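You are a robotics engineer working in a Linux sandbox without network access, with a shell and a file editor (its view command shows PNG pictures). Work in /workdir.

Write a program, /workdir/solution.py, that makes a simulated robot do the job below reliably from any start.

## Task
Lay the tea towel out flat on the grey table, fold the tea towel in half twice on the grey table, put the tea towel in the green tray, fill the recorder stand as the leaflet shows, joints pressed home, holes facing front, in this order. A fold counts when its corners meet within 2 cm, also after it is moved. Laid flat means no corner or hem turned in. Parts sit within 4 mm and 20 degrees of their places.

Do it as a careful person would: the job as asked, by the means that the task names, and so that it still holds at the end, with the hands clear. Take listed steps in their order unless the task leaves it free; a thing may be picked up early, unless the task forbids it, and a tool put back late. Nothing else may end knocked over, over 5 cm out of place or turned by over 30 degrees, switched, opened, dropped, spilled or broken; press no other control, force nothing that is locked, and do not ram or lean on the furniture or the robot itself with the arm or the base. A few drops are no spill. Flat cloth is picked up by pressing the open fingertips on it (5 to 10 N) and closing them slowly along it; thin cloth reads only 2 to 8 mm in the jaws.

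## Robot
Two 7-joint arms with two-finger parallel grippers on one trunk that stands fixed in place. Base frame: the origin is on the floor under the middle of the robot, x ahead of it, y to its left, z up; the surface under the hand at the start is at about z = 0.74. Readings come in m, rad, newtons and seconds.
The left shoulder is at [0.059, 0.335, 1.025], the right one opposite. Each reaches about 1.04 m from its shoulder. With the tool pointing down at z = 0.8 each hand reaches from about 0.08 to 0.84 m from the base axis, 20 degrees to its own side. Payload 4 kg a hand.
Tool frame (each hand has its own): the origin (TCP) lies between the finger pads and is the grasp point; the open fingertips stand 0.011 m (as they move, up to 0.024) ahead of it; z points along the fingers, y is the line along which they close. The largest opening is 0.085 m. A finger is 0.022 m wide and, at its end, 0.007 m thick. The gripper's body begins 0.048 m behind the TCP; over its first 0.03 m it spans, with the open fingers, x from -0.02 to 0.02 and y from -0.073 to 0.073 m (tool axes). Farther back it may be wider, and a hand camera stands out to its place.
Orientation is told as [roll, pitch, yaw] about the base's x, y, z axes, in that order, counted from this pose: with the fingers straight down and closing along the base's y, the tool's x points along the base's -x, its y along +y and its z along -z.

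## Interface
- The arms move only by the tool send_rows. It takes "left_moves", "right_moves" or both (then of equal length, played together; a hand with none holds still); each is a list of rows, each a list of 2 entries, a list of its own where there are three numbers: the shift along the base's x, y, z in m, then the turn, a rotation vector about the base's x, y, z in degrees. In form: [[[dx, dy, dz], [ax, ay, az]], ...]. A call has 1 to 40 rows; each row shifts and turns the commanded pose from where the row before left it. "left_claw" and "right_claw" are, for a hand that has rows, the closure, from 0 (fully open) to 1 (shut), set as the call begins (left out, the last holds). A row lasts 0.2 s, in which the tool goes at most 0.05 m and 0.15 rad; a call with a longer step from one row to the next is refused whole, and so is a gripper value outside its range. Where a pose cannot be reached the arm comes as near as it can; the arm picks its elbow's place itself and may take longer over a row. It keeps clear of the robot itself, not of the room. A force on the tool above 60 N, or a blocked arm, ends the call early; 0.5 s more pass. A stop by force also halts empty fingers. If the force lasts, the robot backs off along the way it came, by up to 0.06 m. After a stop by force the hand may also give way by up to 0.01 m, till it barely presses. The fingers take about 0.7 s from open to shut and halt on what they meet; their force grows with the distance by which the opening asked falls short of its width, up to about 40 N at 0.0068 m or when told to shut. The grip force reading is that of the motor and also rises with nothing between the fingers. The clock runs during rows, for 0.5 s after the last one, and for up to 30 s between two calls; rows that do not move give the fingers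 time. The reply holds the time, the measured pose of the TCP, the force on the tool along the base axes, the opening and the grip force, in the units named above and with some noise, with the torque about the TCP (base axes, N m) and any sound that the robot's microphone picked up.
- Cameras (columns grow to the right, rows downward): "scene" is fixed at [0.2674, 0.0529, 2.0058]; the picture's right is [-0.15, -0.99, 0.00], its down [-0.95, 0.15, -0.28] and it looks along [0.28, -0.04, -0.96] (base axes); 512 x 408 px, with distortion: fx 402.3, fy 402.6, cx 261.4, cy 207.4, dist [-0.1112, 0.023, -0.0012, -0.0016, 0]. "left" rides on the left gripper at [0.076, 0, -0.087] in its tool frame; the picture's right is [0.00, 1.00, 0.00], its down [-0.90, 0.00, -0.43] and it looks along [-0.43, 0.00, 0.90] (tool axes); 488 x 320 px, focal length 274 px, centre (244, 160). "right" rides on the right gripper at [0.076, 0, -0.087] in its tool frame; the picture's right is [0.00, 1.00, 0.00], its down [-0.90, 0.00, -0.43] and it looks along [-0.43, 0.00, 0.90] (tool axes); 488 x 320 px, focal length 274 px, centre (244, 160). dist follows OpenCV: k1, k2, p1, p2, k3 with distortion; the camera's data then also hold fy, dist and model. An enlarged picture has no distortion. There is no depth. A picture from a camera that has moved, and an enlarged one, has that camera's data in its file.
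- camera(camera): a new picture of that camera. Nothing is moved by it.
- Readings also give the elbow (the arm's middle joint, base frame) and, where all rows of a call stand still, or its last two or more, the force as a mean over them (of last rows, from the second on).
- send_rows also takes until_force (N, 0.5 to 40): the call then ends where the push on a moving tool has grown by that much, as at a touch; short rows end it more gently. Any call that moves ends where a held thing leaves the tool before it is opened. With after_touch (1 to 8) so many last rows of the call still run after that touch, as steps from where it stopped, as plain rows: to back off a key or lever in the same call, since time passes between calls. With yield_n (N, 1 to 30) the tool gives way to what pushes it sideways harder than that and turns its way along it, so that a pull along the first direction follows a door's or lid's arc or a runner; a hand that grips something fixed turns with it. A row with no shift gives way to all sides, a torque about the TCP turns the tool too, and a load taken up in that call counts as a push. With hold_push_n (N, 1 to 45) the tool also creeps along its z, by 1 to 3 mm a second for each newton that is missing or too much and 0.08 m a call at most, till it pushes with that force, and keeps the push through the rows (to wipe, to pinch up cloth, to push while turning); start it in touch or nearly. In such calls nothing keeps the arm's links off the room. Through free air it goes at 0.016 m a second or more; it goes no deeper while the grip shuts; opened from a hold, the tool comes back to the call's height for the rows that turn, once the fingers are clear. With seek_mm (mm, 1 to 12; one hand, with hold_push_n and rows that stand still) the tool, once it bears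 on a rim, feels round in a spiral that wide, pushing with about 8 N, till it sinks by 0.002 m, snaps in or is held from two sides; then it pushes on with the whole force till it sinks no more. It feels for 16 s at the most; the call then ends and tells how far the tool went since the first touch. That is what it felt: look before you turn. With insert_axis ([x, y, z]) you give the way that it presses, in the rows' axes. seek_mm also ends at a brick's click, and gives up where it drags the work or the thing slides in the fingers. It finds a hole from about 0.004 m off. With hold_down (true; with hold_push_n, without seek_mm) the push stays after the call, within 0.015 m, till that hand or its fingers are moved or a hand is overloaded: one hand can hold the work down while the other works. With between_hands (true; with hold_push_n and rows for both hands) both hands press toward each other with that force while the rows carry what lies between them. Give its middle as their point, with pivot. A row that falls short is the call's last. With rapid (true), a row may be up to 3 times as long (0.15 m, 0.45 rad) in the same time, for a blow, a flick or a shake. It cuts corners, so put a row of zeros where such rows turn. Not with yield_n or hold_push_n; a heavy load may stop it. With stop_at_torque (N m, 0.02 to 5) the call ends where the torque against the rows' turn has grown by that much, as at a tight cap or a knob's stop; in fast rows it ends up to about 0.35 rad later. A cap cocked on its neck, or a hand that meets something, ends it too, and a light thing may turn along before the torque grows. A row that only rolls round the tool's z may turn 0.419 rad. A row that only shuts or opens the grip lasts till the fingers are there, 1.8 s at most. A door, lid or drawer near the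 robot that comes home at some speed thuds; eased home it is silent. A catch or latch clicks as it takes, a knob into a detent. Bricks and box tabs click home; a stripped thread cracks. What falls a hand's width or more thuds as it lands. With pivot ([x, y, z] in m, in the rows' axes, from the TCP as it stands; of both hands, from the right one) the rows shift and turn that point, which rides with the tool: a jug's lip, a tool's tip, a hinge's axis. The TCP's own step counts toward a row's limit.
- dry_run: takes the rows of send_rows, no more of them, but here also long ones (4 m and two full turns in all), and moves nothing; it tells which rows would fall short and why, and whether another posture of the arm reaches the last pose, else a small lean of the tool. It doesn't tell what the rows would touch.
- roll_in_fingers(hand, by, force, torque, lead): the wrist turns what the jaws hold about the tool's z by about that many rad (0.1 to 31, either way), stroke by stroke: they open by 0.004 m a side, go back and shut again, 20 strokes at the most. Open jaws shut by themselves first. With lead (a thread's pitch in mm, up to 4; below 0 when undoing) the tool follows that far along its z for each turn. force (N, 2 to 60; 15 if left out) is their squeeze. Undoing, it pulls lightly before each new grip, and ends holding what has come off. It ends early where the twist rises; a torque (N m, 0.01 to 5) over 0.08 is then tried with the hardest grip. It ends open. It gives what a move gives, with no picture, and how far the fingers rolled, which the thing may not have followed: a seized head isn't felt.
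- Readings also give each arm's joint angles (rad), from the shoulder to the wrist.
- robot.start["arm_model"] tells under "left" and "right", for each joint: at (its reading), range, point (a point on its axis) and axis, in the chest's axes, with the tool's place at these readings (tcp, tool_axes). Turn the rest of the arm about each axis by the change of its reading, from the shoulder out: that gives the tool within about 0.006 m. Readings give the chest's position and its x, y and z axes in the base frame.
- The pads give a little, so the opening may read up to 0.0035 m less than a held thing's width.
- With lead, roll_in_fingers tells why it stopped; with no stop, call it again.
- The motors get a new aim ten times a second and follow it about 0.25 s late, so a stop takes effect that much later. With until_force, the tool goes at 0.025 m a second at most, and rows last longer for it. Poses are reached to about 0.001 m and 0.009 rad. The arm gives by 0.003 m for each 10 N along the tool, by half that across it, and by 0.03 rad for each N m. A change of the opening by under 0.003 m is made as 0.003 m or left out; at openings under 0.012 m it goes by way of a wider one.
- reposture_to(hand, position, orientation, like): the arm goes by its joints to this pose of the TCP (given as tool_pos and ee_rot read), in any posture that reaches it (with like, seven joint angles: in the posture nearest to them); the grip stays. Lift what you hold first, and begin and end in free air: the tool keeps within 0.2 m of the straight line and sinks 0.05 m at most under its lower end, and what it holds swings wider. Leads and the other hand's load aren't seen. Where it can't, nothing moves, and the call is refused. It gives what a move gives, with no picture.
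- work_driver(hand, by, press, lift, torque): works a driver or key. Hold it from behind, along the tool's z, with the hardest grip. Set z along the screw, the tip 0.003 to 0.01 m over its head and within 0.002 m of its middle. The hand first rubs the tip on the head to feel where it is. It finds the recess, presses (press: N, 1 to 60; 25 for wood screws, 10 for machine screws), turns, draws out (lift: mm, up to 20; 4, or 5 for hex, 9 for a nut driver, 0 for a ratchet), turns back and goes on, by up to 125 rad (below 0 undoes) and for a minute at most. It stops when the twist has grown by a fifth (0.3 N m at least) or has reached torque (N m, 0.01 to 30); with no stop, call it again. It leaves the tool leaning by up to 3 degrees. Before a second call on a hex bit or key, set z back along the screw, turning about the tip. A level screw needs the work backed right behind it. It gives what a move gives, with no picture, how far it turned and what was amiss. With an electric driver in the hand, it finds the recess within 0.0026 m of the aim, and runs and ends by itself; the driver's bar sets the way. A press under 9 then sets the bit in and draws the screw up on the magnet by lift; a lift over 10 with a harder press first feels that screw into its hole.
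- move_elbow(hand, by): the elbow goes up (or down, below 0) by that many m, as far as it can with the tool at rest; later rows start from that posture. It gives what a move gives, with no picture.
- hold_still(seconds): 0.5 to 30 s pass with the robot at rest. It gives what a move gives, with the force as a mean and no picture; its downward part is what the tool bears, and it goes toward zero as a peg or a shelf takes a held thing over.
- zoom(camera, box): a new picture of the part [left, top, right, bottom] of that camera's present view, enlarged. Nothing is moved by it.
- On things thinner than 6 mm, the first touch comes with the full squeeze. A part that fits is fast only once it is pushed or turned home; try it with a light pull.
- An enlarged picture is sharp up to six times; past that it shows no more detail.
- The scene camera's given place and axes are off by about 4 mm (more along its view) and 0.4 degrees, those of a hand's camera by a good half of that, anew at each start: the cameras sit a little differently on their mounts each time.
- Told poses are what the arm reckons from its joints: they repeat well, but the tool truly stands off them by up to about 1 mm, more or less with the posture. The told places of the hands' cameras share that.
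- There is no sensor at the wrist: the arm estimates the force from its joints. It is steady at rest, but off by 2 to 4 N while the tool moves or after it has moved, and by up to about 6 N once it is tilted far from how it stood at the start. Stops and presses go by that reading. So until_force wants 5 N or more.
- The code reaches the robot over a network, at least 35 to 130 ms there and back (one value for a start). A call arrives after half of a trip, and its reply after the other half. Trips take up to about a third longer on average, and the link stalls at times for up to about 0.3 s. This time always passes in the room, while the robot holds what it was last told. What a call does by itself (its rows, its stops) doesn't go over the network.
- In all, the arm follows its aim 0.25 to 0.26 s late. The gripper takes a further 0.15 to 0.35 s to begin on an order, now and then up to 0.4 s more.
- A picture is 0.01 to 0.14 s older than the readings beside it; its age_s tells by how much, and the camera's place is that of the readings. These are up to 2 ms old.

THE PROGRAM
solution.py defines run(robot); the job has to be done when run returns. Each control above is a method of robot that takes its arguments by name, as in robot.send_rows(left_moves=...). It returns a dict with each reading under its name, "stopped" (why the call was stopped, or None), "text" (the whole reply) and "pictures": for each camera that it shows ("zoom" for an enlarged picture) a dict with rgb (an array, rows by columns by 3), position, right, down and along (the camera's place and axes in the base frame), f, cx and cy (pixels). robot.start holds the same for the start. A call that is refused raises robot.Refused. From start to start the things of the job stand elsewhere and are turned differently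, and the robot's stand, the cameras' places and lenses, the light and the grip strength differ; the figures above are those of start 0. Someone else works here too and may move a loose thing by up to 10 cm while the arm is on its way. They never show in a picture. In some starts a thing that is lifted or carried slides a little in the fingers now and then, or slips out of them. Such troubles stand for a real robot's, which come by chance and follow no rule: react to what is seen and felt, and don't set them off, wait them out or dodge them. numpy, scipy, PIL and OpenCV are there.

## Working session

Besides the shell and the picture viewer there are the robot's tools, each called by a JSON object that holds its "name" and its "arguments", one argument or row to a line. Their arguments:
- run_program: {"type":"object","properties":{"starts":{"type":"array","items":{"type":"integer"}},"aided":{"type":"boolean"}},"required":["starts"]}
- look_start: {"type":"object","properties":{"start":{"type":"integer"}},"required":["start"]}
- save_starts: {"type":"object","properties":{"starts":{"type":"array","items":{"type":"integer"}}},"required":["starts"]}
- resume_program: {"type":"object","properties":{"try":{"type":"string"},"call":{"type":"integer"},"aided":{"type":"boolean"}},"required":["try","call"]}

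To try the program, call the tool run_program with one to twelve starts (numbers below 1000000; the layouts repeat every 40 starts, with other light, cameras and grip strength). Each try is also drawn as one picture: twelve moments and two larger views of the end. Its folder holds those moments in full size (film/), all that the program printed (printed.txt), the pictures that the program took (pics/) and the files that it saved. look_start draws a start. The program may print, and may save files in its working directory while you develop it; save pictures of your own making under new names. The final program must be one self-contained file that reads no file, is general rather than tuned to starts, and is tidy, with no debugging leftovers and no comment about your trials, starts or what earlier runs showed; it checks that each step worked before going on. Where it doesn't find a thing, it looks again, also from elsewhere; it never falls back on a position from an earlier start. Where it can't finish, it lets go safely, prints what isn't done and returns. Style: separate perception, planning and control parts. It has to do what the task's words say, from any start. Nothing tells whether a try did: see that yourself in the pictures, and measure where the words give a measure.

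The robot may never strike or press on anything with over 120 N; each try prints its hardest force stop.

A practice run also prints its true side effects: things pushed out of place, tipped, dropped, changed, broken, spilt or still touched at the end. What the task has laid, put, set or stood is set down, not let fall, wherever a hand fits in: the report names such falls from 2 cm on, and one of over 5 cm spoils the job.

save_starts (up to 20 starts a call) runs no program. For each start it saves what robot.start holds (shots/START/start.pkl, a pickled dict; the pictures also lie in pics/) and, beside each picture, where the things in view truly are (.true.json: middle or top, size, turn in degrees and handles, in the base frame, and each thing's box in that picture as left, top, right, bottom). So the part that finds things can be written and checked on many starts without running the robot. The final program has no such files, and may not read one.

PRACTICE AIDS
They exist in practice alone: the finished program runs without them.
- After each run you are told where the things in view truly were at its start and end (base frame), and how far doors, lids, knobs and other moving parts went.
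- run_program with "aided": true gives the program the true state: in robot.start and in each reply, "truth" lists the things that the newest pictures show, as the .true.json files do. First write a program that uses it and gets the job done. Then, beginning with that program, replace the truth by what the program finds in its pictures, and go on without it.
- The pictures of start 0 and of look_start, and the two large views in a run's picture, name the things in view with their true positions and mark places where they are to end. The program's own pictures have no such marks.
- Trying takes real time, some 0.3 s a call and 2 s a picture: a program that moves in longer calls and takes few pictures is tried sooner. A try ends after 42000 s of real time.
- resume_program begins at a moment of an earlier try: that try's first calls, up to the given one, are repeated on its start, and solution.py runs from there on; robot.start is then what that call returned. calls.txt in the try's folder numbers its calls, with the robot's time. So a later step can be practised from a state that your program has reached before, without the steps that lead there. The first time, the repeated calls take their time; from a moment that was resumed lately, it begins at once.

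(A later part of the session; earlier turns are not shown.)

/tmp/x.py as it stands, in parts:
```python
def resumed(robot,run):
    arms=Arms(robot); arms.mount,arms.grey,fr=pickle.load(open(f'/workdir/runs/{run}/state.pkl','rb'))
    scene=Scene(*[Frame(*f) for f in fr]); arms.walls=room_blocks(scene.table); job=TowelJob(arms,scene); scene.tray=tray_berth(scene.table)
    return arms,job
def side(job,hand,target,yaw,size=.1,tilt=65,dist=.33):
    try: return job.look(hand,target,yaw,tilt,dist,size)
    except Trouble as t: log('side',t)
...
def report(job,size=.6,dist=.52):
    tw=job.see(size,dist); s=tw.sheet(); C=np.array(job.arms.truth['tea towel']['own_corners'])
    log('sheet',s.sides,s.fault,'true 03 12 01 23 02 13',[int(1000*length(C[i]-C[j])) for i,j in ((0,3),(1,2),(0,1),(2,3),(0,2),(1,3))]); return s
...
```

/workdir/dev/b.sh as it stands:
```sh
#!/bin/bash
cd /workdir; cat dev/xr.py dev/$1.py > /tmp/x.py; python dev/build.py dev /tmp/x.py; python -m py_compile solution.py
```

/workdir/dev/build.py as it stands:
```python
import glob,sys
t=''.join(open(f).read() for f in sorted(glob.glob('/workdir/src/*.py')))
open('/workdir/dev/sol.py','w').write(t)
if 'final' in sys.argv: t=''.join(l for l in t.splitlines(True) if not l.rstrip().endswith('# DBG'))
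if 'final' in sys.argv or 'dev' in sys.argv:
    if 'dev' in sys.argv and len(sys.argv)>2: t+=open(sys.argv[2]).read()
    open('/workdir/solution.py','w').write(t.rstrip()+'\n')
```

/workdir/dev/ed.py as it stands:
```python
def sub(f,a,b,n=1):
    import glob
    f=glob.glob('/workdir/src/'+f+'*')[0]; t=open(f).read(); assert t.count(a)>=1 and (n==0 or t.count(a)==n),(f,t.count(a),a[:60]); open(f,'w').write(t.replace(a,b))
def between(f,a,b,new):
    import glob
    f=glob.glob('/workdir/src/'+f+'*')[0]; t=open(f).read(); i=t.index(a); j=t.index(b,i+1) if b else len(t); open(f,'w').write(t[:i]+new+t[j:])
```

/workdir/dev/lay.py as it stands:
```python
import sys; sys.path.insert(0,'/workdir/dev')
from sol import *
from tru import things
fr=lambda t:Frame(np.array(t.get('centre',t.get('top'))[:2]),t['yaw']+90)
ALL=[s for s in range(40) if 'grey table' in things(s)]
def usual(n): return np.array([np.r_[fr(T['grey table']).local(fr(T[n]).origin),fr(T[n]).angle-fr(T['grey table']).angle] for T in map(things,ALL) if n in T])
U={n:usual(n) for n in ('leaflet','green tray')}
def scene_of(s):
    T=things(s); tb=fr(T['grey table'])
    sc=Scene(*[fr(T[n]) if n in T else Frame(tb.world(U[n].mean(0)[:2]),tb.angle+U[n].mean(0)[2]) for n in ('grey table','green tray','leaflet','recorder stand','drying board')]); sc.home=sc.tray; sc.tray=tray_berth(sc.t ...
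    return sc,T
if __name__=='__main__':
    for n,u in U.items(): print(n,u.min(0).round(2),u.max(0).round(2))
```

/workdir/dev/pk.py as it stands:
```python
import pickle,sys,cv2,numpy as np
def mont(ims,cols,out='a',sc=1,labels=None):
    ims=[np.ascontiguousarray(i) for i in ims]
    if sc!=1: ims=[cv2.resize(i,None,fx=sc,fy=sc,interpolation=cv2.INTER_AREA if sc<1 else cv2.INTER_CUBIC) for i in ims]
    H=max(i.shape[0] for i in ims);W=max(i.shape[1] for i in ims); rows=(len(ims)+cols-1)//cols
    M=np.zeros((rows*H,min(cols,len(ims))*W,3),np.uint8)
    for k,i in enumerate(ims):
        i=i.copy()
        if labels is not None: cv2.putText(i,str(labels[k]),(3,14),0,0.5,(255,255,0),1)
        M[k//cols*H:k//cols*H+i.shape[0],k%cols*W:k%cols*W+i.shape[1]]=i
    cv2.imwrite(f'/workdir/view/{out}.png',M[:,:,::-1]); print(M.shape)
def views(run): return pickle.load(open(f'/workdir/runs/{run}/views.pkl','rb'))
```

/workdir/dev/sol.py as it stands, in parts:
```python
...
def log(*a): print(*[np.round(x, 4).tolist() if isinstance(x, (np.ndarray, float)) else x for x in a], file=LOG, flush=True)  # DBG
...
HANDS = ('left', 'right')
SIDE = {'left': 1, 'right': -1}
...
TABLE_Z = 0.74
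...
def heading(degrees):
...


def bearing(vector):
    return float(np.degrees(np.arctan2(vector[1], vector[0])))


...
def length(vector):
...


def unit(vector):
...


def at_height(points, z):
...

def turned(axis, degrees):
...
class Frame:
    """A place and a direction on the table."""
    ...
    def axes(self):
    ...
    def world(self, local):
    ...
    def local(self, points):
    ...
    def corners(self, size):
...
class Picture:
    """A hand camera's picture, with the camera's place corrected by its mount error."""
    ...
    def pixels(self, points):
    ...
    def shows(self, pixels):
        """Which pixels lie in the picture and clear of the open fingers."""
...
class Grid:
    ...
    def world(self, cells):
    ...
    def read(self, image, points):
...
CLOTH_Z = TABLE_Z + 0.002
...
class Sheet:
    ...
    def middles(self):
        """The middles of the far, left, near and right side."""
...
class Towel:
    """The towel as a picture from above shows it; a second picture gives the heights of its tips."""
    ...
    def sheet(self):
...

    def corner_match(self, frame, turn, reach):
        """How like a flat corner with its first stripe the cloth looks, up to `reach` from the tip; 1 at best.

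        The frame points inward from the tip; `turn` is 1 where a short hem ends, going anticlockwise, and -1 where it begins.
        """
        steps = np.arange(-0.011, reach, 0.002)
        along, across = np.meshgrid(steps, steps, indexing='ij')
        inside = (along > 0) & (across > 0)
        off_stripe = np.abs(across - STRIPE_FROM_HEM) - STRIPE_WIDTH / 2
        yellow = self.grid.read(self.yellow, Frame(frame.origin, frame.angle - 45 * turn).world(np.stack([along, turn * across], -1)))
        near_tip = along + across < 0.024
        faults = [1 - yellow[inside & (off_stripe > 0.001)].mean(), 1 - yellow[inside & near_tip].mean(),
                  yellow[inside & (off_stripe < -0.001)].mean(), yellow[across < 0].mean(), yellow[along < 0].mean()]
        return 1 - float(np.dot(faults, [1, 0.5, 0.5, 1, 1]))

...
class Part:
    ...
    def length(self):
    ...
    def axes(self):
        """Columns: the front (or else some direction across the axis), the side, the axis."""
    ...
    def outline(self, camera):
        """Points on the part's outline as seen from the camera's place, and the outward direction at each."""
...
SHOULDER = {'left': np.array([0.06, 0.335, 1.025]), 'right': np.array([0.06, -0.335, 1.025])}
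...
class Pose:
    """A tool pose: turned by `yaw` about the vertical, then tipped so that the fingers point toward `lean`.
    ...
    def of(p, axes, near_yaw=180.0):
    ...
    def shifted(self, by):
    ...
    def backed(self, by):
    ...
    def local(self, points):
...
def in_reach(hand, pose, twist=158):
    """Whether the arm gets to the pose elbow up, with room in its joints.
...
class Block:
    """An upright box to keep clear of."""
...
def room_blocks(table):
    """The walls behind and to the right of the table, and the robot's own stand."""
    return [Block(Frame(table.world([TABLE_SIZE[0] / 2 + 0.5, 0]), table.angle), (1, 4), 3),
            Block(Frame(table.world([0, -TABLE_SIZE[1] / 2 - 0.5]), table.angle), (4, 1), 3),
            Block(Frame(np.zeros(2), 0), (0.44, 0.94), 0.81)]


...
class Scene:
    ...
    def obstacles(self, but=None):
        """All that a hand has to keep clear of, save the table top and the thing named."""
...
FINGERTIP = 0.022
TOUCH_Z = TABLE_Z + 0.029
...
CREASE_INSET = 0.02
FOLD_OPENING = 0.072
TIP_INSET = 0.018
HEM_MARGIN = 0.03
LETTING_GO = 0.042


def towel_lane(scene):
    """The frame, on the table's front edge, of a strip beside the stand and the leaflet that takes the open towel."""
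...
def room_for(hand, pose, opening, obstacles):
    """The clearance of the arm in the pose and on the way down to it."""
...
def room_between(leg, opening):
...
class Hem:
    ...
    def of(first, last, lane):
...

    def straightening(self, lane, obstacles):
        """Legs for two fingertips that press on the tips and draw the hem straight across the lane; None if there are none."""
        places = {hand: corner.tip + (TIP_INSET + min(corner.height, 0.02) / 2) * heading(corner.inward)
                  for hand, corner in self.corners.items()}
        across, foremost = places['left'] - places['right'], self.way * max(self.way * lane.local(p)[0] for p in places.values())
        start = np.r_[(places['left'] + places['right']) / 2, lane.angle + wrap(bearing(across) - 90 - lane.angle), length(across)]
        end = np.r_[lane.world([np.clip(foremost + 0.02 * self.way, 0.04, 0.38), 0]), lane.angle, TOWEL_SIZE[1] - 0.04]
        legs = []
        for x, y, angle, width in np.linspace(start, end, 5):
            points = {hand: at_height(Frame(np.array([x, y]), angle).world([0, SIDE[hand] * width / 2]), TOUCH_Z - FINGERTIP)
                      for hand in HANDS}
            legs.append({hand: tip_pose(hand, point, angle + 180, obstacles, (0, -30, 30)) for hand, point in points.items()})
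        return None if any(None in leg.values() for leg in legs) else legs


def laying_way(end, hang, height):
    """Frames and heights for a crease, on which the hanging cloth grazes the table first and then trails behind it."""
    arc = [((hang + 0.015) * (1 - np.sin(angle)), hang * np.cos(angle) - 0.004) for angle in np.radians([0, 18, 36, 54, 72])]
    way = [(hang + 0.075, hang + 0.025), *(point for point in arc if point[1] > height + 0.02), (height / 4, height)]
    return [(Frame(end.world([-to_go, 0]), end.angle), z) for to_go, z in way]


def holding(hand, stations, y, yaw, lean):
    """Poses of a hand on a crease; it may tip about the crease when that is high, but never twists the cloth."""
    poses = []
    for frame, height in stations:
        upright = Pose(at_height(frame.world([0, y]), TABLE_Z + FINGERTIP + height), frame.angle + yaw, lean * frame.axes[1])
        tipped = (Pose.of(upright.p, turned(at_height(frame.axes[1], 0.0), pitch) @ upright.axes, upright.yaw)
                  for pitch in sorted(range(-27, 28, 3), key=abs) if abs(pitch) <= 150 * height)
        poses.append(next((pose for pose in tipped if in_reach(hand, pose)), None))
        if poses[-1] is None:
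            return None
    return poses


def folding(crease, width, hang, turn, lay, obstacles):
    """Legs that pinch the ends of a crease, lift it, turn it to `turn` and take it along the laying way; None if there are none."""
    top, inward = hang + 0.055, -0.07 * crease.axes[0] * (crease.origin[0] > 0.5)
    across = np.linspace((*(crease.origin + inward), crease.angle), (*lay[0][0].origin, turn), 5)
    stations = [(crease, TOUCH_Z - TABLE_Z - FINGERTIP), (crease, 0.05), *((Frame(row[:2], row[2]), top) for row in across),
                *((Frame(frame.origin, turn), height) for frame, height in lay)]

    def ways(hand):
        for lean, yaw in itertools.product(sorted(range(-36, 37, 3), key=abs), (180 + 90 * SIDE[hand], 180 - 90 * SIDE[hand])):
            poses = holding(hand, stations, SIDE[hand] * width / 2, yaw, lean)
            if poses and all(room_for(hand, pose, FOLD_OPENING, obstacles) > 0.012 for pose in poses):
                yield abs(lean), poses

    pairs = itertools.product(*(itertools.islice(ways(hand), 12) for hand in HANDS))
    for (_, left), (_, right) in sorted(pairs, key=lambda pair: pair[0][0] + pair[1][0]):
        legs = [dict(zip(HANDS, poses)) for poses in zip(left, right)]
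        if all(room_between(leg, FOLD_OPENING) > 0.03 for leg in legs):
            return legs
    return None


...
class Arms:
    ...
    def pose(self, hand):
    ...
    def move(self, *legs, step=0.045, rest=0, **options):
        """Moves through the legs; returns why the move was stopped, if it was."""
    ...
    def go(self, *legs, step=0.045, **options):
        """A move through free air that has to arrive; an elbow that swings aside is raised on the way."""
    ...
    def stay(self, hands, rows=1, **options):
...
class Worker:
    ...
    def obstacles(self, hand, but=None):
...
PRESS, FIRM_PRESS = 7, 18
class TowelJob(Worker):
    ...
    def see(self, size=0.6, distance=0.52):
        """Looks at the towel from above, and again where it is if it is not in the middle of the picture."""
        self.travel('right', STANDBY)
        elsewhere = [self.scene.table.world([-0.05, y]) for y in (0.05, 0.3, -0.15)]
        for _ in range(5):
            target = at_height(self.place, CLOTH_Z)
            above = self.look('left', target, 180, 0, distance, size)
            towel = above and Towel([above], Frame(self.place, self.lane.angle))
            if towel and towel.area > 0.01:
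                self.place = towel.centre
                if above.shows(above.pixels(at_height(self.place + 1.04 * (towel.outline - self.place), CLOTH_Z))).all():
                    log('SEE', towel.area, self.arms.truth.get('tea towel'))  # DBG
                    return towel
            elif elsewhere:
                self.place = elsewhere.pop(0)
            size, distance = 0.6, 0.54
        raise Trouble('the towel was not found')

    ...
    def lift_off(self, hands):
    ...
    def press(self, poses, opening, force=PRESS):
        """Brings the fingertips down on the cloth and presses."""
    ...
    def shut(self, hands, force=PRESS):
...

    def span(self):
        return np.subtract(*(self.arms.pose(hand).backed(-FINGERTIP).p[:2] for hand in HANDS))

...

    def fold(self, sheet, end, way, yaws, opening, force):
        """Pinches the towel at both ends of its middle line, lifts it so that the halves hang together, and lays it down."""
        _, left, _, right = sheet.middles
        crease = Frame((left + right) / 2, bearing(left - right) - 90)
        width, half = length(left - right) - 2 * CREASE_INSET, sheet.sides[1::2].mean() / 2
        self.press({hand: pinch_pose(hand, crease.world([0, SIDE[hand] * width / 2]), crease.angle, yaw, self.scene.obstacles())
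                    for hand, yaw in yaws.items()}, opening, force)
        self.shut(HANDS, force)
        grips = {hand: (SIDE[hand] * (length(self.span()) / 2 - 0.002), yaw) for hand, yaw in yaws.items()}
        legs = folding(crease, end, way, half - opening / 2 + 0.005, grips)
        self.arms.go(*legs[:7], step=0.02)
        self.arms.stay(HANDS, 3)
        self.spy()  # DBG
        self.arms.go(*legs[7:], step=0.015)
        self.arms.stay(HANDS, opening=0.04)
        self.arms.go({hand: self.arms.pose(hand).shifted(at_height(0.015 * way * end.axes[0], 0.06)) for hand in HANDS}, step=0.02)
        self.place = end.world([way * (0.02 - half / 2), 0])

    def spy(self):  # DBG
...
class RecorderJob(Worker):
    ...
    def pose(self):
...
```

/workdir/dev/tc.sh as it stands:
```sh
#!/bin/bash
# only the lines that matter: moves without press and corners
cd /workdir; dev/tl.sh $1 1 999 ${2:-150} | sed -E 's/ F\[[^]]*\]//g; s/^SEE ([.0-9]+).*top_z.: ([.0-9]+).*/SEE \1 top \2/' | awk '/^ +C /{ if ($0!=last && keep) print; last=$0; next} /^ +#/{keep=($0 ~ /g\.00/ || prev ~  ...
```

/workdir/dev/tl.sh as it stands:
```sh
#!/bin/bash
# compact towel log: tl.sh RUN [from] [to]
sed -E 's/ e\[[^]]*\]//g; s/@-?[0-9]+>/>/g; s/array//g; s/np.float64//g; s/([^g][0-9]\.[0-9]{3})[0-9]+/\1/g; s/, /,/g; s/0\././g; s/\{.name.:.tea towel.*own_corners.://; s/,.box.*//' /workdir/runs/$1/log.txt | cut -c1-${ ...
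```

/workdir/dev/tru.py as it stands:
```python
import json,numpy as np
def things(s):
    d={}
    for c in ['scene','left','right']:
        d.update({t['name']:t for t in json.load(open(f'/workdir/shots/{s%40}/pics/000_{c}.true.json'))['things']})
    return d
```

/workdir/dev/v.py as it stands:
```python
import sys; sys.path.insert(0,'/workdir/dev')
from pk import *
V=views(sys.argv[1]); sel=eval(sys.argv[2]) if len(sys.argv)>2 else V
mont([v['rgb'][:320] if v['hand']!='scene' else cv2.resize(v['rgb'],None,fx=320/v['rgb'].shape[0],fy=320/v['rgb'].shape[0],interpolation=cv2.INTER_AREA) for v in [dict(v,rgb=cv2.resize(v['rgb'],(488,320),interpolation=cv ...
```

```bash
cd /workdir && cat > /tmp/e.py <<'EOF'
import sys; sys.path.insert(0,'dev')
from ed import *
sub('60','FOLD_OPENING) > 0.03 for leg','FOLD_OPENING) > 0.02 for leg')
sub('60','upright = Pose(at_height(frame.world([0, y]), TABLE_Z + FINGERTIP + height), frame.angle + yaw, lean * frame.axes[1])',
 '''place = frame.world([0, y - 0.002 * np.sign(y) * bool(poses)])
        upright = Pose(at_height(place, TABLE_Z + FINGERTIP + height), frame.angle + yaw, lean * frame.axes[1])''')
between('80','    def fold(','    def spy','''    def fold(self, sheet, end, opening, force, bias, height):
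        """Pinches the towel at both ends of its middle line, lifts it so that the halves hang together, and lays it down."""
        far, left, near, right = sheet.middles
        crease = Frame(sheet.corners.mean(0) - bias * unit(far - near), bearing(far - near))
        hang = (length(far - near) - opening) / 2 + 0.005 + bias
        legs = folding(crease, length(left - right) - 2 * CREASE_INSET, hang, end.angle, laying_way(end, hang, height),
                       self.scene.obstacles())
        self.press(legs[0], opening, force)
        self.shut(HANDS, force)
        self.arms.go(*legs[1:7], step=0.02)
        self.arms.stay(HANDS, 3)
        self.spy()  # DBG
        self.arms.go(*legs[7:], step=0.015)
        self.spy()  # DBG
        self.arms.stay(HANDS, opening=0.04 if height > 0.03 else 0.018)
        self.lift_off(HANDS)
        self.place = end.world([0.02 - length(far - near) / 4, 0])

''')
EOF
python /tmp/e.py; cat > dev/x4.py <<'EOF'
def test(robot):
    arms,job=resumed(robot,'036_start36'); L=job.lane; job.place=L.world([.23,0]); s=report(job); arms.watch=1
    phi=-55; e=np.abs(Frame(np.zeros(2),phi).corners([.195,.29])).max(0)
    c=L.world([max(e[0]+.025,.45-L.origin[0]),e[1]-.155]); a=L.angle+phi
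    job.fold(s,Frame(c+.075*heading(a),a),.052,7,0.,.042); arms.watch=0
    s=report(job); log('RESUME AT',arms.calls); arms.watch=1
    job.fold(s,Frame(L.world([.22,-.02]),L.angle),.068,16,.01,.012); arms.watch=0; job.spy()
    s=report(job,.3,.45); side(job,'left',at_height(s.middles[1],.75),90,.14,60)
EOF
dev/b.sh x4
```

```text
(no output)
```

{"name": "resume_program", "arguments": {
  "try": "038_start36",
  "call": 75,
  "aided": true
}}

```text
start 36: the program ran to its end; ended at 267 s after 52 calls; force stops 0; side effects: none; picture: runs/049_start36/film.png
truly, at the start (base frame, m): tea towel middle [0.486, 0.074, 0.757], its own corners [[0.389, 0.022, 0.755], [0.453, 0.073, 0.741], [0.649, 0.028, 0.761], [0.46, 0.207, 0.741]], 30% lying open; grey table top [0.593, 0.044, 0.74], turned -87.0 degrees; towel tray top [0.472, 0.345, 0.744], turned -96.0 degrees; recorder stand middle [0.474, -0.141, 0.765], turned -117.0 degrees; cleaning rod middle [0.668, -0.444, 0.855], turned -98.0 degrees; cream foot joint middle [0.485, -0.354, 0.781], turned -98.0 degrees; red foot joint middle [0.431, -0.485, 0.754], turned 161.0 degrees; blue foot joint middle [0.422, -0.345, 0.781], turned -98.0 degrees; cream middle joint middle [0.538, -0.431, 0.835], turned -98.0 degrees; cream head joint middle [0.612, -0.373, 0.811], turned -98.0 degrees; red middle joint middle [0.602, -0.44, 0.835], turned -98.0 degrees; red head joint middle [0.548, -0.364, 0.811], turned -98.0 degrees; blue middle joint middle [0.675, -0.382, 0.835], turned -98.0 degrees; blue head joint middle [0.475, -0.422, 0.811], turned -98.0 degrees; drying board middle [0.543, -0.397, 0.759], turned -98.0 degrees; green tray middle [0.472, 0.345, 0.755], turned -96.0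 degrees
truly, at the end (base frame, m): tea towel middle [0.445, 0.142, 0.746], its own corners [[0.362, 0.238, 0.741], [0.389, 0.243, 0.743], [0.372, 0.219, 0.745], [0.353, 0.205, 0.743]], 28% lying open; grey table top [0.593, 0.044, 0.74], turned -87.0 degrees; towel tray top [0.413, 0.511, 0.744], turned -87.0 degrees; recorder stand middle [0.474, -0.141, 0.765], turned -117.0 degrees; cream foot joint middle [0.485, -0.354, 0.781], turned -98.0 degrees; red foot joint middle [0.431, -0.485, 0.754], turned 161.0 degrees; blue foot joint middle [0.422, -0.345, 0.781], turned -98.0 degrees; cream middle joint middle [0.538, -0.431, 0.835], turned -98.0 degrees; cream head joint middle [0.612, -0.373, 0.811], turned -98.0 degrees; red middle joint middle [0.602, -0.44, 0.835], turned -98.0 degrees; red head joint middle [0.548, -0.364, 0.811], turned -98.0 degrees; blue middle joint middle [0.675, -0.382, 0.835], turned -98.0 degrees; blue head joint middle [0.475, -0.422, 0.811], turned -98.0 degrees; drying board middle [0.543, -0.397, 0.759], turned -98.0 degrees
```

```bash
cd /workdir && dev/tc.sh 049_start36; python dev/v.py 049_start36 'V[1:]' 4 .8
```

```text
SEE .112 top .751
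sheet [.288,.390,.292,.382] .005 true 03 12 01 23 02 13 [391,384,290,288,489,478]
   #11 t178 l<[.512,.311,.765] y274 l0> g.0025 r<[.529,.064,.765] y274 l0> g.0027 7  
      C [[332,317,1],[367,26,3],[707,49,1],[686,341,1],.758]
   #12 t184 l<[.456,.393,.985] y218 l0> g.0025 r<[.261,.239,.982] y218 l0> g.0027  
      C [[470,421,39],[240,246,41],[233,232,42],[472,393,41],.977]
   #13 t185 l<[.457,.392,.989] y218 l0> g.0025 r<[.263,.241,.989] y218 l0> g.0027  
      C [[468,423,44],[244,243,48],[234,231,48],[471,396,45],.981]
   #14 t186 l<[.457,.392,.989] y218 l0> g.0025 r<[.263,.241,.988] y218 l0> g.0027  
      C [[473,418,43],[248,238,48],[239,225,48],[475,391,46],.981]
   #17 t192 l<[.603,.205,.804] y218 l0> g.0025 r<[.408,.053,.805] y218 l0> g.0027  
      C [[527,350,1],[299,169,4],[298,149,2],[527,329,1],.797]
   #20 t193 l<[.602,.206,.804] y218 l0> g.0405 r<[.408,.053,.804] y218 l0> g.0395  
      C [[527,350,1],[299,169,4],[298,149,2],[527,329,1],.76]
   #21 t195 l<[.602,.206,.864] y218 l0> g.0405 r<[.408,.053,.865] y218 l0> g.0395  
SEE .058 top .76
sheet [.196,.300,.191,.297] .012 true 03 12 01 23 02 13 [20,20,291,291,304,278]
RESUME AT 26
   #35 t235 l<[.414,.232,.766] y308 l0> g.0065 r<[.507,.114,.766] y128 l1> g.008 16  
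      C [[504,333,1],[325,187,4],[325,165,3],[504,312,1],.772]
   #36 t240 l<[.275,.219,.940] y273 l0> g.0035 r<[.284,.065,.935] y93 l1> g.0032  
      C [[282,238,41],[255,238,80],[258,217,58],[263,203,34],.943]
   #37 t241 l<[.279,.218,.947] y273 l0> g.0035 r<[.287,.069,.947] y93 l0> g.0032  
      C [[291,238,49],[263,237,87],[267,216,65],[280,202,41],.951]
   #38 t242 l<[.279,.218,.947] y273 l0> g.0035 r<[.287,.069,.946] y93 l0> g.0032  
      C [[288,237,49],[262,237,87],[265,216,65],[274,202,41],.951]
   #41 t247 l<[.481,.227,.776] y273 l0> g.0035 r<[.488,.079,.775] y93 l0> g.0032  
      C [[362,238,1],[390,242,3],[373,219,5],[353,205,3],.781]
   #44 t249 l<[.481,.227,.777] y273 l0> g.0175 r<[.488,.079,.773] y93 l0> g.0185  
      C [[362,238,1],[391,242,3],[372,219,5],[353,205,3],.782]
   #45 t251 l<[.481,.228,.834] y273 l0> g.0175 r<[.488,.078,.834] y93 l0> g.0185  
      C [[362,238,1],[389,243,3],[372,219,5],[353,205,3],.779]
SEE .032 top .779
sheet [.198,.169,.213,.144] .012 true 03 12 01 23 02 13 [34,29,27,23,21,52]
(768, 1560, 3)
```

View /workdir/view/a.png

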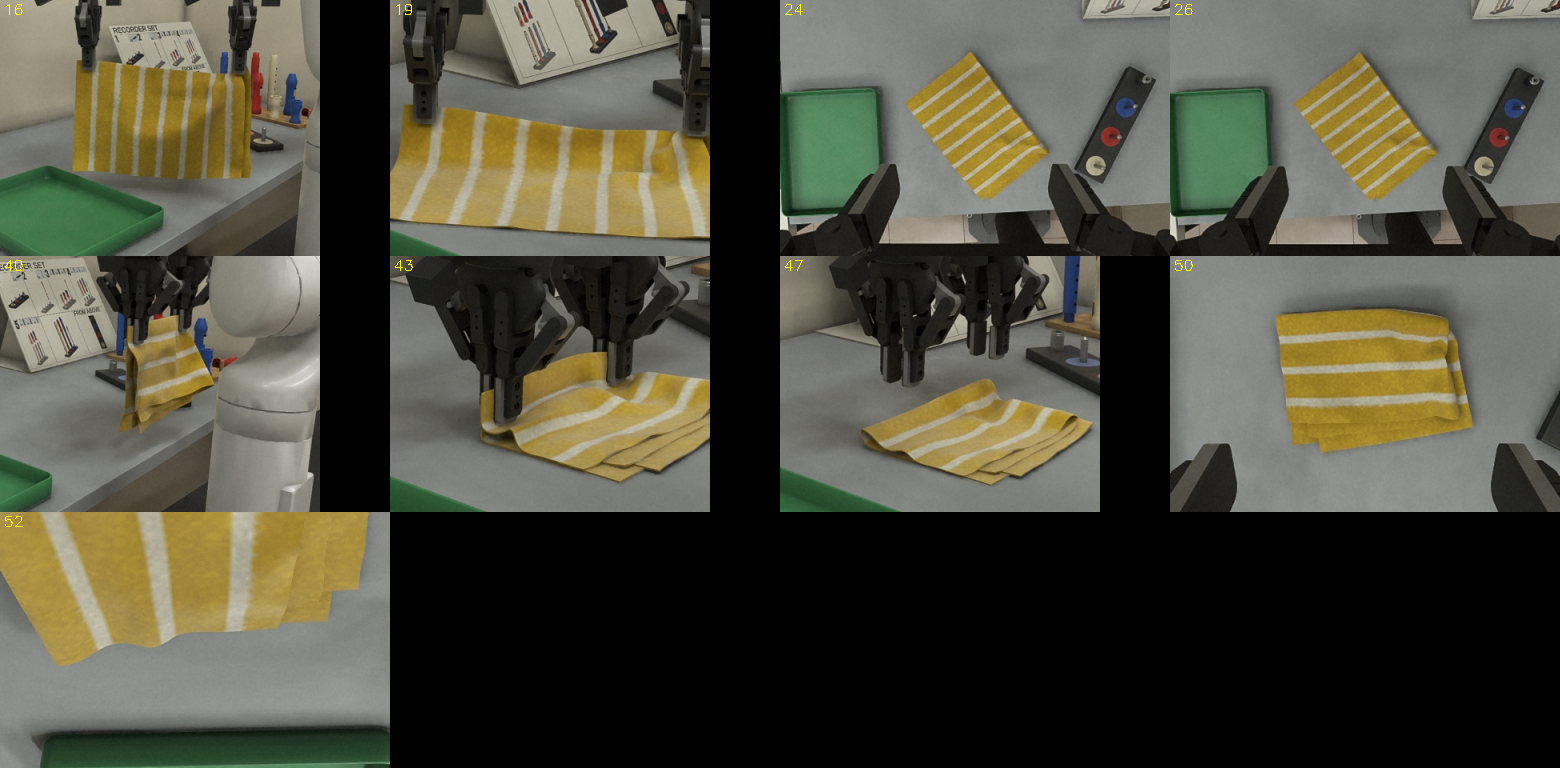

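```bash
cd /workdir
cat > /tmp/e.py <<'EOF'
import sys; sys.path.insert(0,'dev')
from ed import *
between('60','def laying_way','def holding','')
between('60','def folding','    def ways','''def folding(crease, width, top, lane, way, obstacles):
    """Legs that pinch the ends of a crease, lift it and take it along a way of (x, height) in the lane; None if there are none."""
    inward = -0.07 * crease.axes[0] * (crease.origin[0] > 0.5)
    across = np.linspace((*(crease.origin + inward), crease.angle), (*lane.world([way[0][0], 0]), lane.angle), 5)
    stations = [(crease, TOUCHING), (crease, 0.05), *((Frame(row[:2], row[2]), top) for row in across),
                *((Frame(lane.world([x, 0]), lane.angle), height) for x, height in way)]
    return two_handed(stations, width, obstacles)


def two_handed(stations, width, obstacles):
    """Legs, with the least lean, for hands that stay `width` apart on the y axis of a moving frame; None if there are none."""
''')
sub('60','LETTING_GO = 0.042\n','TOUCHING = TOUCH_Z - TABLE_Z - FINGERTIP\n')
sub('60','FOLD_OPENING = 0.072','FOLD_OPENING = 0.062')
sub('30','    def corner_match','''    def on_stripe(self, place, angle):
        """The middle of the stripe that is nearest to a place, along a line across the stripes."""
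        line = Frame(place, angle).world(np.stack(np.meshgrid(np.arange(-0.019, 0.019, 0.0005), np.arange(-0.008, 0.009, 0.002)), -1))
        white = np.clip(0.6 - self.grid.read(self.yellow, line), 0, 1)
        return (line * white[..., None]).sum((0, 1)) / white.sum() if white.sum() > 20 else place

    def corner_match''')
between('80','    def fold(','    def spy','''    def fold(self, left, right, hang, way, opening, force=16):
        """Pinches the towel at both ends of its middle line, lifts it so that the halves hang together, and lays it down."""
        crease = Frame((left + right) / 2, bearing(left - right) - 90)
        legs = folding(crease, length(left - right), hang + 0.04, self.lane, way, self.scene.obstacles())
        self.press(legs[0], opening, force)
        self.shut(HANDS, force)
        self.arms.go(*legs[1:7], step=0.02)
        self.arms.stay(HANDS, 3)
        self.spy()  # DBG
        self.arms.go(*legs[7:], step=0.015)
        self.spy()  # DBG
        self.arms.stay(HANDS, opening=0.04 if way[-1][1] > 0.03 else 0.018)
        self.lift_off(HANDS)
        self.place = self.lane.world([way[-1][0] + 0.01 - hang / 2, 0])

    def turn(self, sheet, goal):
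        far, left, near, right = sheet.middles
        way = np.linspace((*sheet.corners.mean(0), bearing(far - near)), (*goal.origin, goal.angle), 7)
        legs = two_handed([(Frame(row[:2], row[2]), TOUCHING) for row in way], 0.21, self.scene.obstacles())
        self.slide(legs, FOLD_OPENING)
        self.place = goal.origin

''')
between('80','    def straighten','    def span','''    def slide(self, legs, opening):
        self.press(legs[0], opening)
        sunk = {hand: self.arms.pose(hand).p - legs[0][hand].p for hand in HANDS}
        self.arms.move(*({hand: leg[hand].shifted(sunk[hand]) for hand in HANDS} for leg in legs[1:]), step=0.012,
                       hold_push_n=PRESS)
        self.lift_off(HANDS)

    def straighten(self, legs):
        self.slide(legs, 0)
        self.place = self.lane.world([self.lane.local(self.place)[0], 0])

''')
sub('50',"Block(Frame(np.zeros(2), 0), (0.44, 0.94), 0.81)","Block(Frame(np.zeros(2), 0), (0.44, 0.94), 0.81)")
EOF
python /tmp/e.py; cat >> dev/xr.py <<'EOF'
def f1(job,s,o=.062):
    far,l,near,r=s.middles; u=unit(l-r); h=(length(far-near)-o)/2+.005
    job.fold(l-.02*u,r+.02*u,h,[(-.022,h-.06),(h-.03,.06),(h+.04,.042)],o)
def f2(job,o=.062):
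    tw=job.see(); s=tw.sheet(); far,l,near,r=s.middles; u=unit(l-r); h=(length(far-near)-o)/2+.005
    P=[tw.on_stripe(p,bearing(far-near)) for p in (l-.022*u,r+.022*u)]; log('stripe',P[0]-l+.022*u,P[1]-r-.022*u)
    job.fold(*P,h,[(-.022,.04),(.05,.025),(h+.05,.012)],o)
EOF
cat > dev/x4.py <<'EOF'
def test(robot):
    arms,job=resumed(robot,'036_start36'); L=job.lane; job.place=L.world([.23,0]); s=report(job); arms.watch=1
    f1(job,s); s=report(job)
    job.turn(s,Frame(L.world([.2,0]),L.angle-55)); s=report(job); log('RESUME AT',arms.calls); spy(job)
    f2(job); job.spy(); s=report(job,.3,.45)
EOF
dev/b.sh x4
```

```text
(no output)
```

{"name": "resume_program", "arguments": {
  "try": "038_start36",
  "call": 75,
  "aided": true
}}

```text
start 36: the program ran to its end; ended at 215 s after 33 calls; force stops 0; side effects: none; picture: runs/050_start36/film.png
truly, at the start (base frame, m): tea towel middle [0.486, 0.074, 0.757], its own corners [[0.389, 0.022, 0.755], [0.453, 0.073, 0.741], [0.649, 0.028, 0.761], [0.46, 0.207, 0.741]], 30% lying open; grey table top [0.593, 0.044, 0.74], turned -87.0 degrees; towel tray top [0.472, 0.345, 0.744], turned -96.0 degrees; recorder stand middle [0.474, -0.141, 0.765], turned -117.0 degrees; cleaning rod middle [0.668, -0.444, 0.855], turned -98.0 degrees; cream foot joint middle [0.485, -0.354, 0.781], turned -98.0 degrees; red foot joint middle [0.431, -0.485, 0.754], turned 161.0 degrees; blue foot joint middle [0.422, -0.345, 0.781], turned -98.0 degrees; cream middle joint middle [0.538, -0.431, 0.835], turned -98.0 degrees; cream head joint middle [0.612, -0.373, 0.811], turned -98.0 degrees; red middle joint middle [0.602, -0.44, 0.835], turned -98.0 degrees; red head joint middle [0.548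, -0.364, 0.811], turned -98.0 degrees; blue middle joint middle [0.675, -0.382, 0.835], turned -98.0 degrees; blue head joint middle [0.475, -0.422, 0.811], turned -98.0 degrees; drying board middle [0.543, -0.397, 0.759], turned -98.0 degrees; green tray middle [0.472, 0.345, 0.755], turned -96.0 degrees
truly, at the end (base frame, m): tea towel middle [0.409, 0.157, 0.742], its own corners [[0.312, 0.31, 0.741], [0.335, 0.02, 0.745], [0.344, -0.017, 0.744], [0.28, 0.27, 0.741]], 54% lying open; grey table top [0.593, 0.044, 0.74], turned -87.0 degrees; towel tray top [0.413, 0.511, 0.744], turned -87.0 degrees; recorder stand middle [0.474, -0.141, 0.765], turned -117.0 degrees; cleaning rod middle [0.668, -0.444, 0.855], turned -98.0 degrees; cream foot joint middle [0.485, -0.354, 0.781], turned -98.0 degrees; red foot joint middle [0.431, -0.485, 0.754], turned 161.0 degrees; blue foot joint middle [0.422, -0.345, 0.781], turned -98.0 degrees; cream middle joint middle [0.538, -0.431, 0.835], turned -98.0 degrees; cream head joint middle [0.612, -0.373, 0.811], turned -98.0 degrees; red middle joint middle [0.602, -0.44, 0.835], turned -98.0 degrees; red head joint middle [0.548, -0.364, 0.811], turned -98.0 degrees; blue middle joint middle [0.675, -0.382, 0.835], turned -98.0 degrees; blue head joint middle [0.475, -0.422, 0.811], turned -98.0 degrees; drying board middle [0.543, -0.397, 0.759], turned -98.0 degrees
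```

```bash
cd /workdir && dev/tc.sh 050_start36; python dev/v.py 050_start36 'V[1:5]+V[6:]' 4 .8
```

```text
SEE .112 top .751
sheet [.288,.390,.292,.382] .005 true 03 12 01 23 02 13 [391,384,290,288,489,478]
   #12 t181 l<[.511,.312,.766] y275 l9> g.0073 r<[.531,.066,.765] y95 l1> g.0032 16  
      C [[341,325,1],[370,33,3],[703,52,1],[679,343,1],.766]
   #13 t186 l<[.236,.285,.962] y273 l9> g.002 r<[.249,.034,.956] y93 l1> g.0032  
      C [[213,304,26],[234,15,32],[243,-19,36],[267,264,1],.948]
   #14 t187 l<[.238,.285,.968] y273 l9> g.002 r<[.251,.039,.969] y93 l0> g.0032  
      C [[230,306,31],[240,16,45],[238,-19,50],[248,267,0],.961]
   #15 t188 l<[.238,.284,.969] y273 l9> g.002 r<[.251,.039,.969] y93 l0> g.0032  
      C [[227,305,32],[245,16,44],[248,-20,49],[250,267,0],.96]
   #18 t194 l<[.468,.296,.803] y273 l9> g.002 r<[.481,.051,.804] y93 l0> g.0032  
      C [[309,310,1],[335,20,5],[345,-17,4],[279,270,1],.796]
   #21 t195 l<[.468,.296,.803] y273 l9> g.04 r<[.481,.050,.804] y93 l0> g.04  
      C [[312,310,1],[335,20,5],[344,-17,4],[280,270,1],.764]
   #22 t197 l<[.469,.286,.863] y273 l9> g.04 r<[.481,.049,.864] y93 l0> g.04  
Traceback (most recent call last):
  File "solution.py",line 2117,in run
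    try: test(robot)
         ~~~~^^^^^^^
  File "solution.py",line 2155,in test
    f1(job,s); s=report(job)
                 ~~~~~~^^^^^
  File "solution.py",line 2122,in report
    tw=job.see(size,dist); s=tw.sheet(); C=np.(job.arms.truth['tea towel']['own_corners'])
  File "solution.py",line 1638,in see
    raise Trouble('the towel was not found')
<run_path>.Trouble: the towel was not found

(512, 1560, 3)
```

View /workdir/view/a.png

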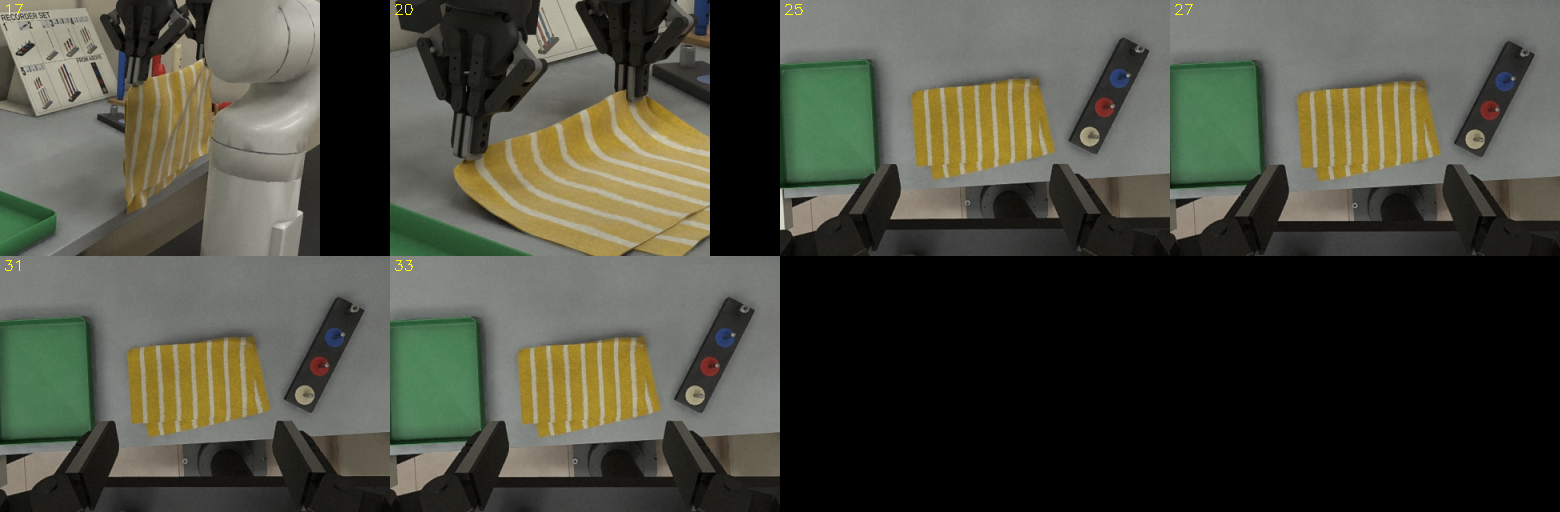

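```bash
cd /workdir && sed -n 1,100p src/10_picture.py; cd dev; python - <<'EOF'
from sol import *
from pk import views
V=views('050_start36'); v=V[4]; P=Picture(v,v['mount'],v['grey']); tw=Towel([P],Frame(np.array([.41,.157]),3))
print(tw.area,tw.outline.min(0),tw.outline.max(0)); px=P.pixels(at_height(tw.centre+1.04*(tw.outline-tw.centre),CLOTH_Z)); print(px[~P.shows(px)][::8].round())
EOF
```

```text
# ============================================================================
# Perception
# ============================================================================

PICTURE_SIZE = np.array([488, 320])
FOCAL = 274.0


class Picture:
    """A hand camera's picture, with the camera's place corrected by its mount error."""

    def __init__(self, data, mount=np.zeros(6), grey=None):
        self.data = data
        self.rgb = np.asarray(data['rgb'])
        told = np.array([data['right'], data['down'], data['along']], float)
        self.position = np.array(data['position'], float) + mount[:3] @ told
        self.axes = Rotation.from_rotvec(mount[3:]).as_matrix() @ told
        self.f = float(data['f'])
        self.centre = np.array([data['cx'], data['cy']], float) - 0.5
        self.tones = tones(self.rgb, grey) if grey is not None else None
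        self.maps = {}

    def like(self, colour):
        if colour not in self.maps:
            self.maps[colour] = likeness(colour, self.tones)
        return self.maps[colour]

    def pixels(self, points):
        seen = (np.asarray(points, float) - self.position) @ self.axes.T
        return self.centre + self.f * seen[..., :2] / np.maximum(seen[..., 2:], 1e-3)

    def rays(self, pixels):
        return unit(at_height((np.asarray(pixels, float) - self.centre) / self.f, 1.0) @ self.axes)

    def on_plane(self, pixels, z):
        rays = self.rays(pixels)
        return self.position + rays * ((z - self.position[2]) / rays[..., 2:])

    def shows(self, pixels):
        """Which pixels lie in the picture and clear of the open fingers."""
        inside = ((pixels >= 1) & (pixels <= np.array(self.rgb.shape[1::-1]) - 2)).all(-1)
        side, down = np.moveaxis((pixels - self.centre) / self.f, -1, 0)
        return inside & ~((np.abs(side) > 0.32) & (down > 0.11))

    def sample(self, image, points):
        """The image's values at a two-dimensional array of points, and which of them are seen."""
        pixels = self.pixels(points).astype(np.float32)
        values = cv2.remap(image.astype(np.float32), pixels[..., 0], pixels[..., 1], cv2.INTER_LINEAR,
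                           borderMode=cv2.BORDER_REPLICATE)
        return values, self.shows(pixels)


class Grid:
    """A raster on the table; rows run along the frame's x, columns along its y."""

    def __init__(self, frame, size, step):
        self.frame, self.step = frame, step
        self.shape = np.round(np.asarray(size) / step).astype(int)
        self.points = self.world(np.stack(np.indices(self.shape), -1))

    def world(self, cells):
        return self.frame.world((np.asarray(cells) - (self.shape - 1) / 2) * self.step)

    def cells(self, points):
        return self.frame.local(points) / self.step + (self.shape - 1) / 2

    def read(self, image, points):
        cells = np.moveaxis(self.cells(points), -1, 0)
        return ndimage.map_coordinates(np.asarray(image, np.float32), cells, order=1)

    def disc(self, diameter):
        size = int(diameter / self.step) // 2 * 2 + 1
        return cv2.getStructuringElement(cv2.MORPH_ELLIPSE, (size, size))


def log_colour(rgb):
    return np.log(cv2.GaussianBlur(rgb.astype(np.float32), (0, 0), 0.6) + 6)


def table_grey(pictures):
    """The commonest dull colour on the table top before the robot: this camera's rendering of its grey."""
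    places = at_height(Grid(Frame(np.array([0.58, 0.0]), 0), (0.28, 0.9), 0.006).points, TABLE_Z)
    colours = np.concatenate([values[seen] for values, seen in (p.sample(log_colour(p.rgb), places) for p in pictures)])
    colours = colours[(np.ptp(colours, axis=1) < 0.4) & (colours[:, 1] > 3.8)]
    stretch = lambda c: np.stack([(c[:, 0] - c[:, 1]) * 4, (c[:, 2] - c[:, 1]) * 4, c[:, 1]], 1)
    everything = stretch(colours)
    counts = [(np.abs(everything - seed).max(1) < 0.12).sum() for seed in everything[::100]]
    return np.median(colours[np.abs(everything - everything[::100][np.argmax(counts)]).max(1) < 0.12], 0)


def tones(rgb, grey):
    """Redness, blueness and brightness as logarithms, all zero on the grey table."""
    red, green, blue = np.moveaxis(log_colour(rgb) - grey, -1, 0)
    return np.stack([red - green, blue - green, green], -1).astype(np.float32)


def mount_error(pictures):
    """The shift and turn of a hand camera that make its views of the same details agree."""
    sift, found = cv2.SIFT_create(1500, contrastThreshold=0.02), []
    for picture in pictures:
0.06088 [ 0.28251704 -0.01595739] [0.5166645  0.31981409]
[[337. 195.]
 [341. 191.]]
```

```bash
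cd /workdir
cat > /tmp/e.py <<'EOF'
import sys; sys.path.insert(0,'dev')
from ed import *
sub('80',"target = at_height(self.place, CLOTH_Z)\n","target = at_height(self.place - 0.1 * size * self.lane.axes[0], CLOTH_Z)\n")
EOF
python /tmp/e.py; cat > dev/x4.py <<'EOF'
def test(robot):
    arms,job=resumed(robot,'036_start36'); L=job.lane; job.place=L.world([.13,0]); s=report(job); arms.watch=1
    job.turn(s,Frame(L.world([.2,0]),L.angle-55)); s=report(job); log('RESUME AT',arms.calls); spy(job)
    f2(job); job.spy(); s=report(job,.3,.45)
EOF
dev/b.sh x4; cd dev; python - <<'EOF'
from lay import *
sc,T=scene_of(36); L=towel_lane(sc); print(L)
for x in (-.022,):
  for h in (.2,.11,.04):
    for hand,y in (('left',.125),('left',.075),('right',-.075)):
      p=Pose(at_height(L.world([x,y]),.762+h),L.angle+180+90*SIDE[hand]); print(hand,p,in_reach(hand,p),length(p.backed(.31).p-SHOULDER[hand]),in_reach(hand,p) and room_for(hand,p,.062,sc.obstacles()))
EOF
```

```text
Frame(origin=array([0.26641023, 0.16136085]), angle=3.0)
left <[0.2379, 0.285, 0.962] y273 l0@0> False 0.308468832508729 False
left <[0.2405, 0.2351, 0.962] y273 l0@0> True 0.3218282246149774 0.1599868874392063
right <[0.2484, 0.0853, 0.962] y93 l0@0> True 0.5226403889051071 0.1599868874392063
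left <[0.2379, 0.285, 0.872] y273 l0@0> False 0.24247272141273618 False
left <[0.2405, 0.2351, 0.872] y273 l0@0> False 0.25925548433703083 False
right <[0.2484, 0.0853, 0.872] y93 l0@0> True 0.4866137853728371 0.06998688743920634
left <[0.2379, 0.285, 0.802] y273 l0@0> False 0.2042376572263264 False
left <[0.2405, 0.2351, 0.802] y273 l0@0> False 0.22390490427596366 False
right <[0.2484, 0.0853, 0.802] y93 l0@0> True 0.468735507631843 -1.3112560793612088e-05
```

```bash
cd /workdir && cat > /tmp/e.py <<'EOF'
import sys; sys.path.insert(0,'dev')
from ed import *
between('60','def holding','def folding','''def holding(frame, height, grips, obstacles):
    """Poses on a frame's y axis, tipped about it no more than need be; `grips` holds each hand's y, yaw and lean along y."""
    for pitch in sorted(range(-36, 37, 3), key=abs) if height > TOUCHING else [0]:
        leg = {}
        for hand, (y, yaw, lean) in grips.items():
            pose = Pose(at_height(frame.world([0, y]), TABLE_Z + FINGERTIP + height), frame.angle + yaw, lean * frame.axes[1])
            leg[hand] = Pose.of(pose.p, turned(at_height(frame.axes[1], 0.0), pitch) @ pose.axes, pose.yaw)
        if all(in_reach(*item) for item in leg.items()) and (len(leg) == 1 or room_between(leg, FOLD_OPENING) > 0.02) \\
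                and all(room_for(*item, FOLD_OPENING, obstacles) > 0.012 for item in leg.items()):
            return leg
    return None


''')
between('60','def two_handed','def carrying','''def two_handed(stations, width, obstacles):
    """Legs for hands that hold cloth `width` apart on the y axis of a moving frame without twisting it; None if there are none."""
    for right_lean, left_lean, left_yaw, right_yaw in itertools.product((0, 8, 16), (0, -8, 8), (270, 90), (90, 270)):
        legs = []
        for frame, height in stations:
            y = width / 2 - 0.002 * (height > TOUCHING)
            legs.append(holding(frame, height, {'left': (y, left_yaw, left_lean), 'right': (-y, right_yaw, right_lean)}, obstacles))
            if legs[-1] is None:
                break
        else:
            return legs
    return None


''')
EOF
python /tmp/e.py; dev/b.sh x4; cd dev; cat > t11.py <<'EOF'
from lay import *
def d(legs): return legs and ' '.join(f"y{legs[0][h].yaw:.0f} {length(legs[0][h].lean):.0f}/{max(length(l[h].lean) for l in legs):.0f}/{length(legs[-1][h].lean):.0f}" for h in HANDS)
for s in (0,4,5,6,8,11,13,15,36,37):
    sc,T=scene_of(s); L=towel_lane(sc); ob=sc.obstacles(); t=time.time(); out=[]
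    h=.17; out.append(d(folding(Frame(L.world([.225,0]),L.angle),.25,h+.04,L,[(-.022,h-.06),(h-.03,.06),(h+.04,.042)],ob)))
    way=np.linspace((*L.world([.13,0]),L.angle),(*L.world([.2,0]),L.angle-55),7)
    out.append(d(two_handed([(Frame(r[:2],r[2]),TOUCHING) for r in way],.21,ob)))
    h=.12; out.append(d(folding(Frame(L.world([.2,0]),L.angle+35),.15,h+.04,L,[(-.022,.04),(.05,.025),(h+.05,.012)],ob)))
    print(s,np.round(L.origin,2),round(L.angle),*out,sep='|')
EOF
time python t11.py
```

```text
0|[0.39 0.13]|-4|y266 0/0/0 y86 0/0/0|y266 0/0/0 y266 0/0/0|y301 0/0/0 y121 0/0/0
4|[0.3  0.22]|1|y271 0/12/0 y91 0/12/0|y271 0/0/0 y271 0/0/0|y306 0/18/0 y126 0/18/0
5|[0.42 0.05]|0|y270 0/0/0 y90 0/0/0|y270 0/0/0 y270 0/0/0|y305 0/0/0 y125 0/0/0
6|[0.25 0.17]|5|y275 0/24/0 y95 0/24/0|y275 0/0/0 y275 0/0/0|y310 0/27/0 y130 0/27/0
8|[0.39 0.16]|-6|y264 0/0/0 y84 0/0/0|y264 0/0/0 y264 0/0/0|y299 0/0/0 y119 0/0/0
11|[0.32 0.22]|1|y271 0/9/0 y91 0/9/0|y271 0/0/0 y271 0/0/0|y306 0/12/0 y126 0/12/0
13|[0.27 0.12]|-5|y265 0/12/0 y85 0/12/0|y265 0/0/0 y265 0/0/0|y300 0/21/0 y120 0/21/0
15|[0.32 0.21]|-7|y263 0/3/0 y83 0/3/0|y263 0/0/0 y263 0/0/0|y298 0/9/0 y118 0/9/0
36|[0.27 0.16]|3|y273 0/18/0 y93 0/18/0|y273 0/0/0 y273 0/0/0|y308 0/21/0 y128 0/21/0
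37|[0.44 0.18]|-3|y267 0/3/0 y87 0/3/0|y267 0/0/0 y267 0/0/0|None
real	0m1.582s
user	0m1.701s
sys	0m0.080s
```

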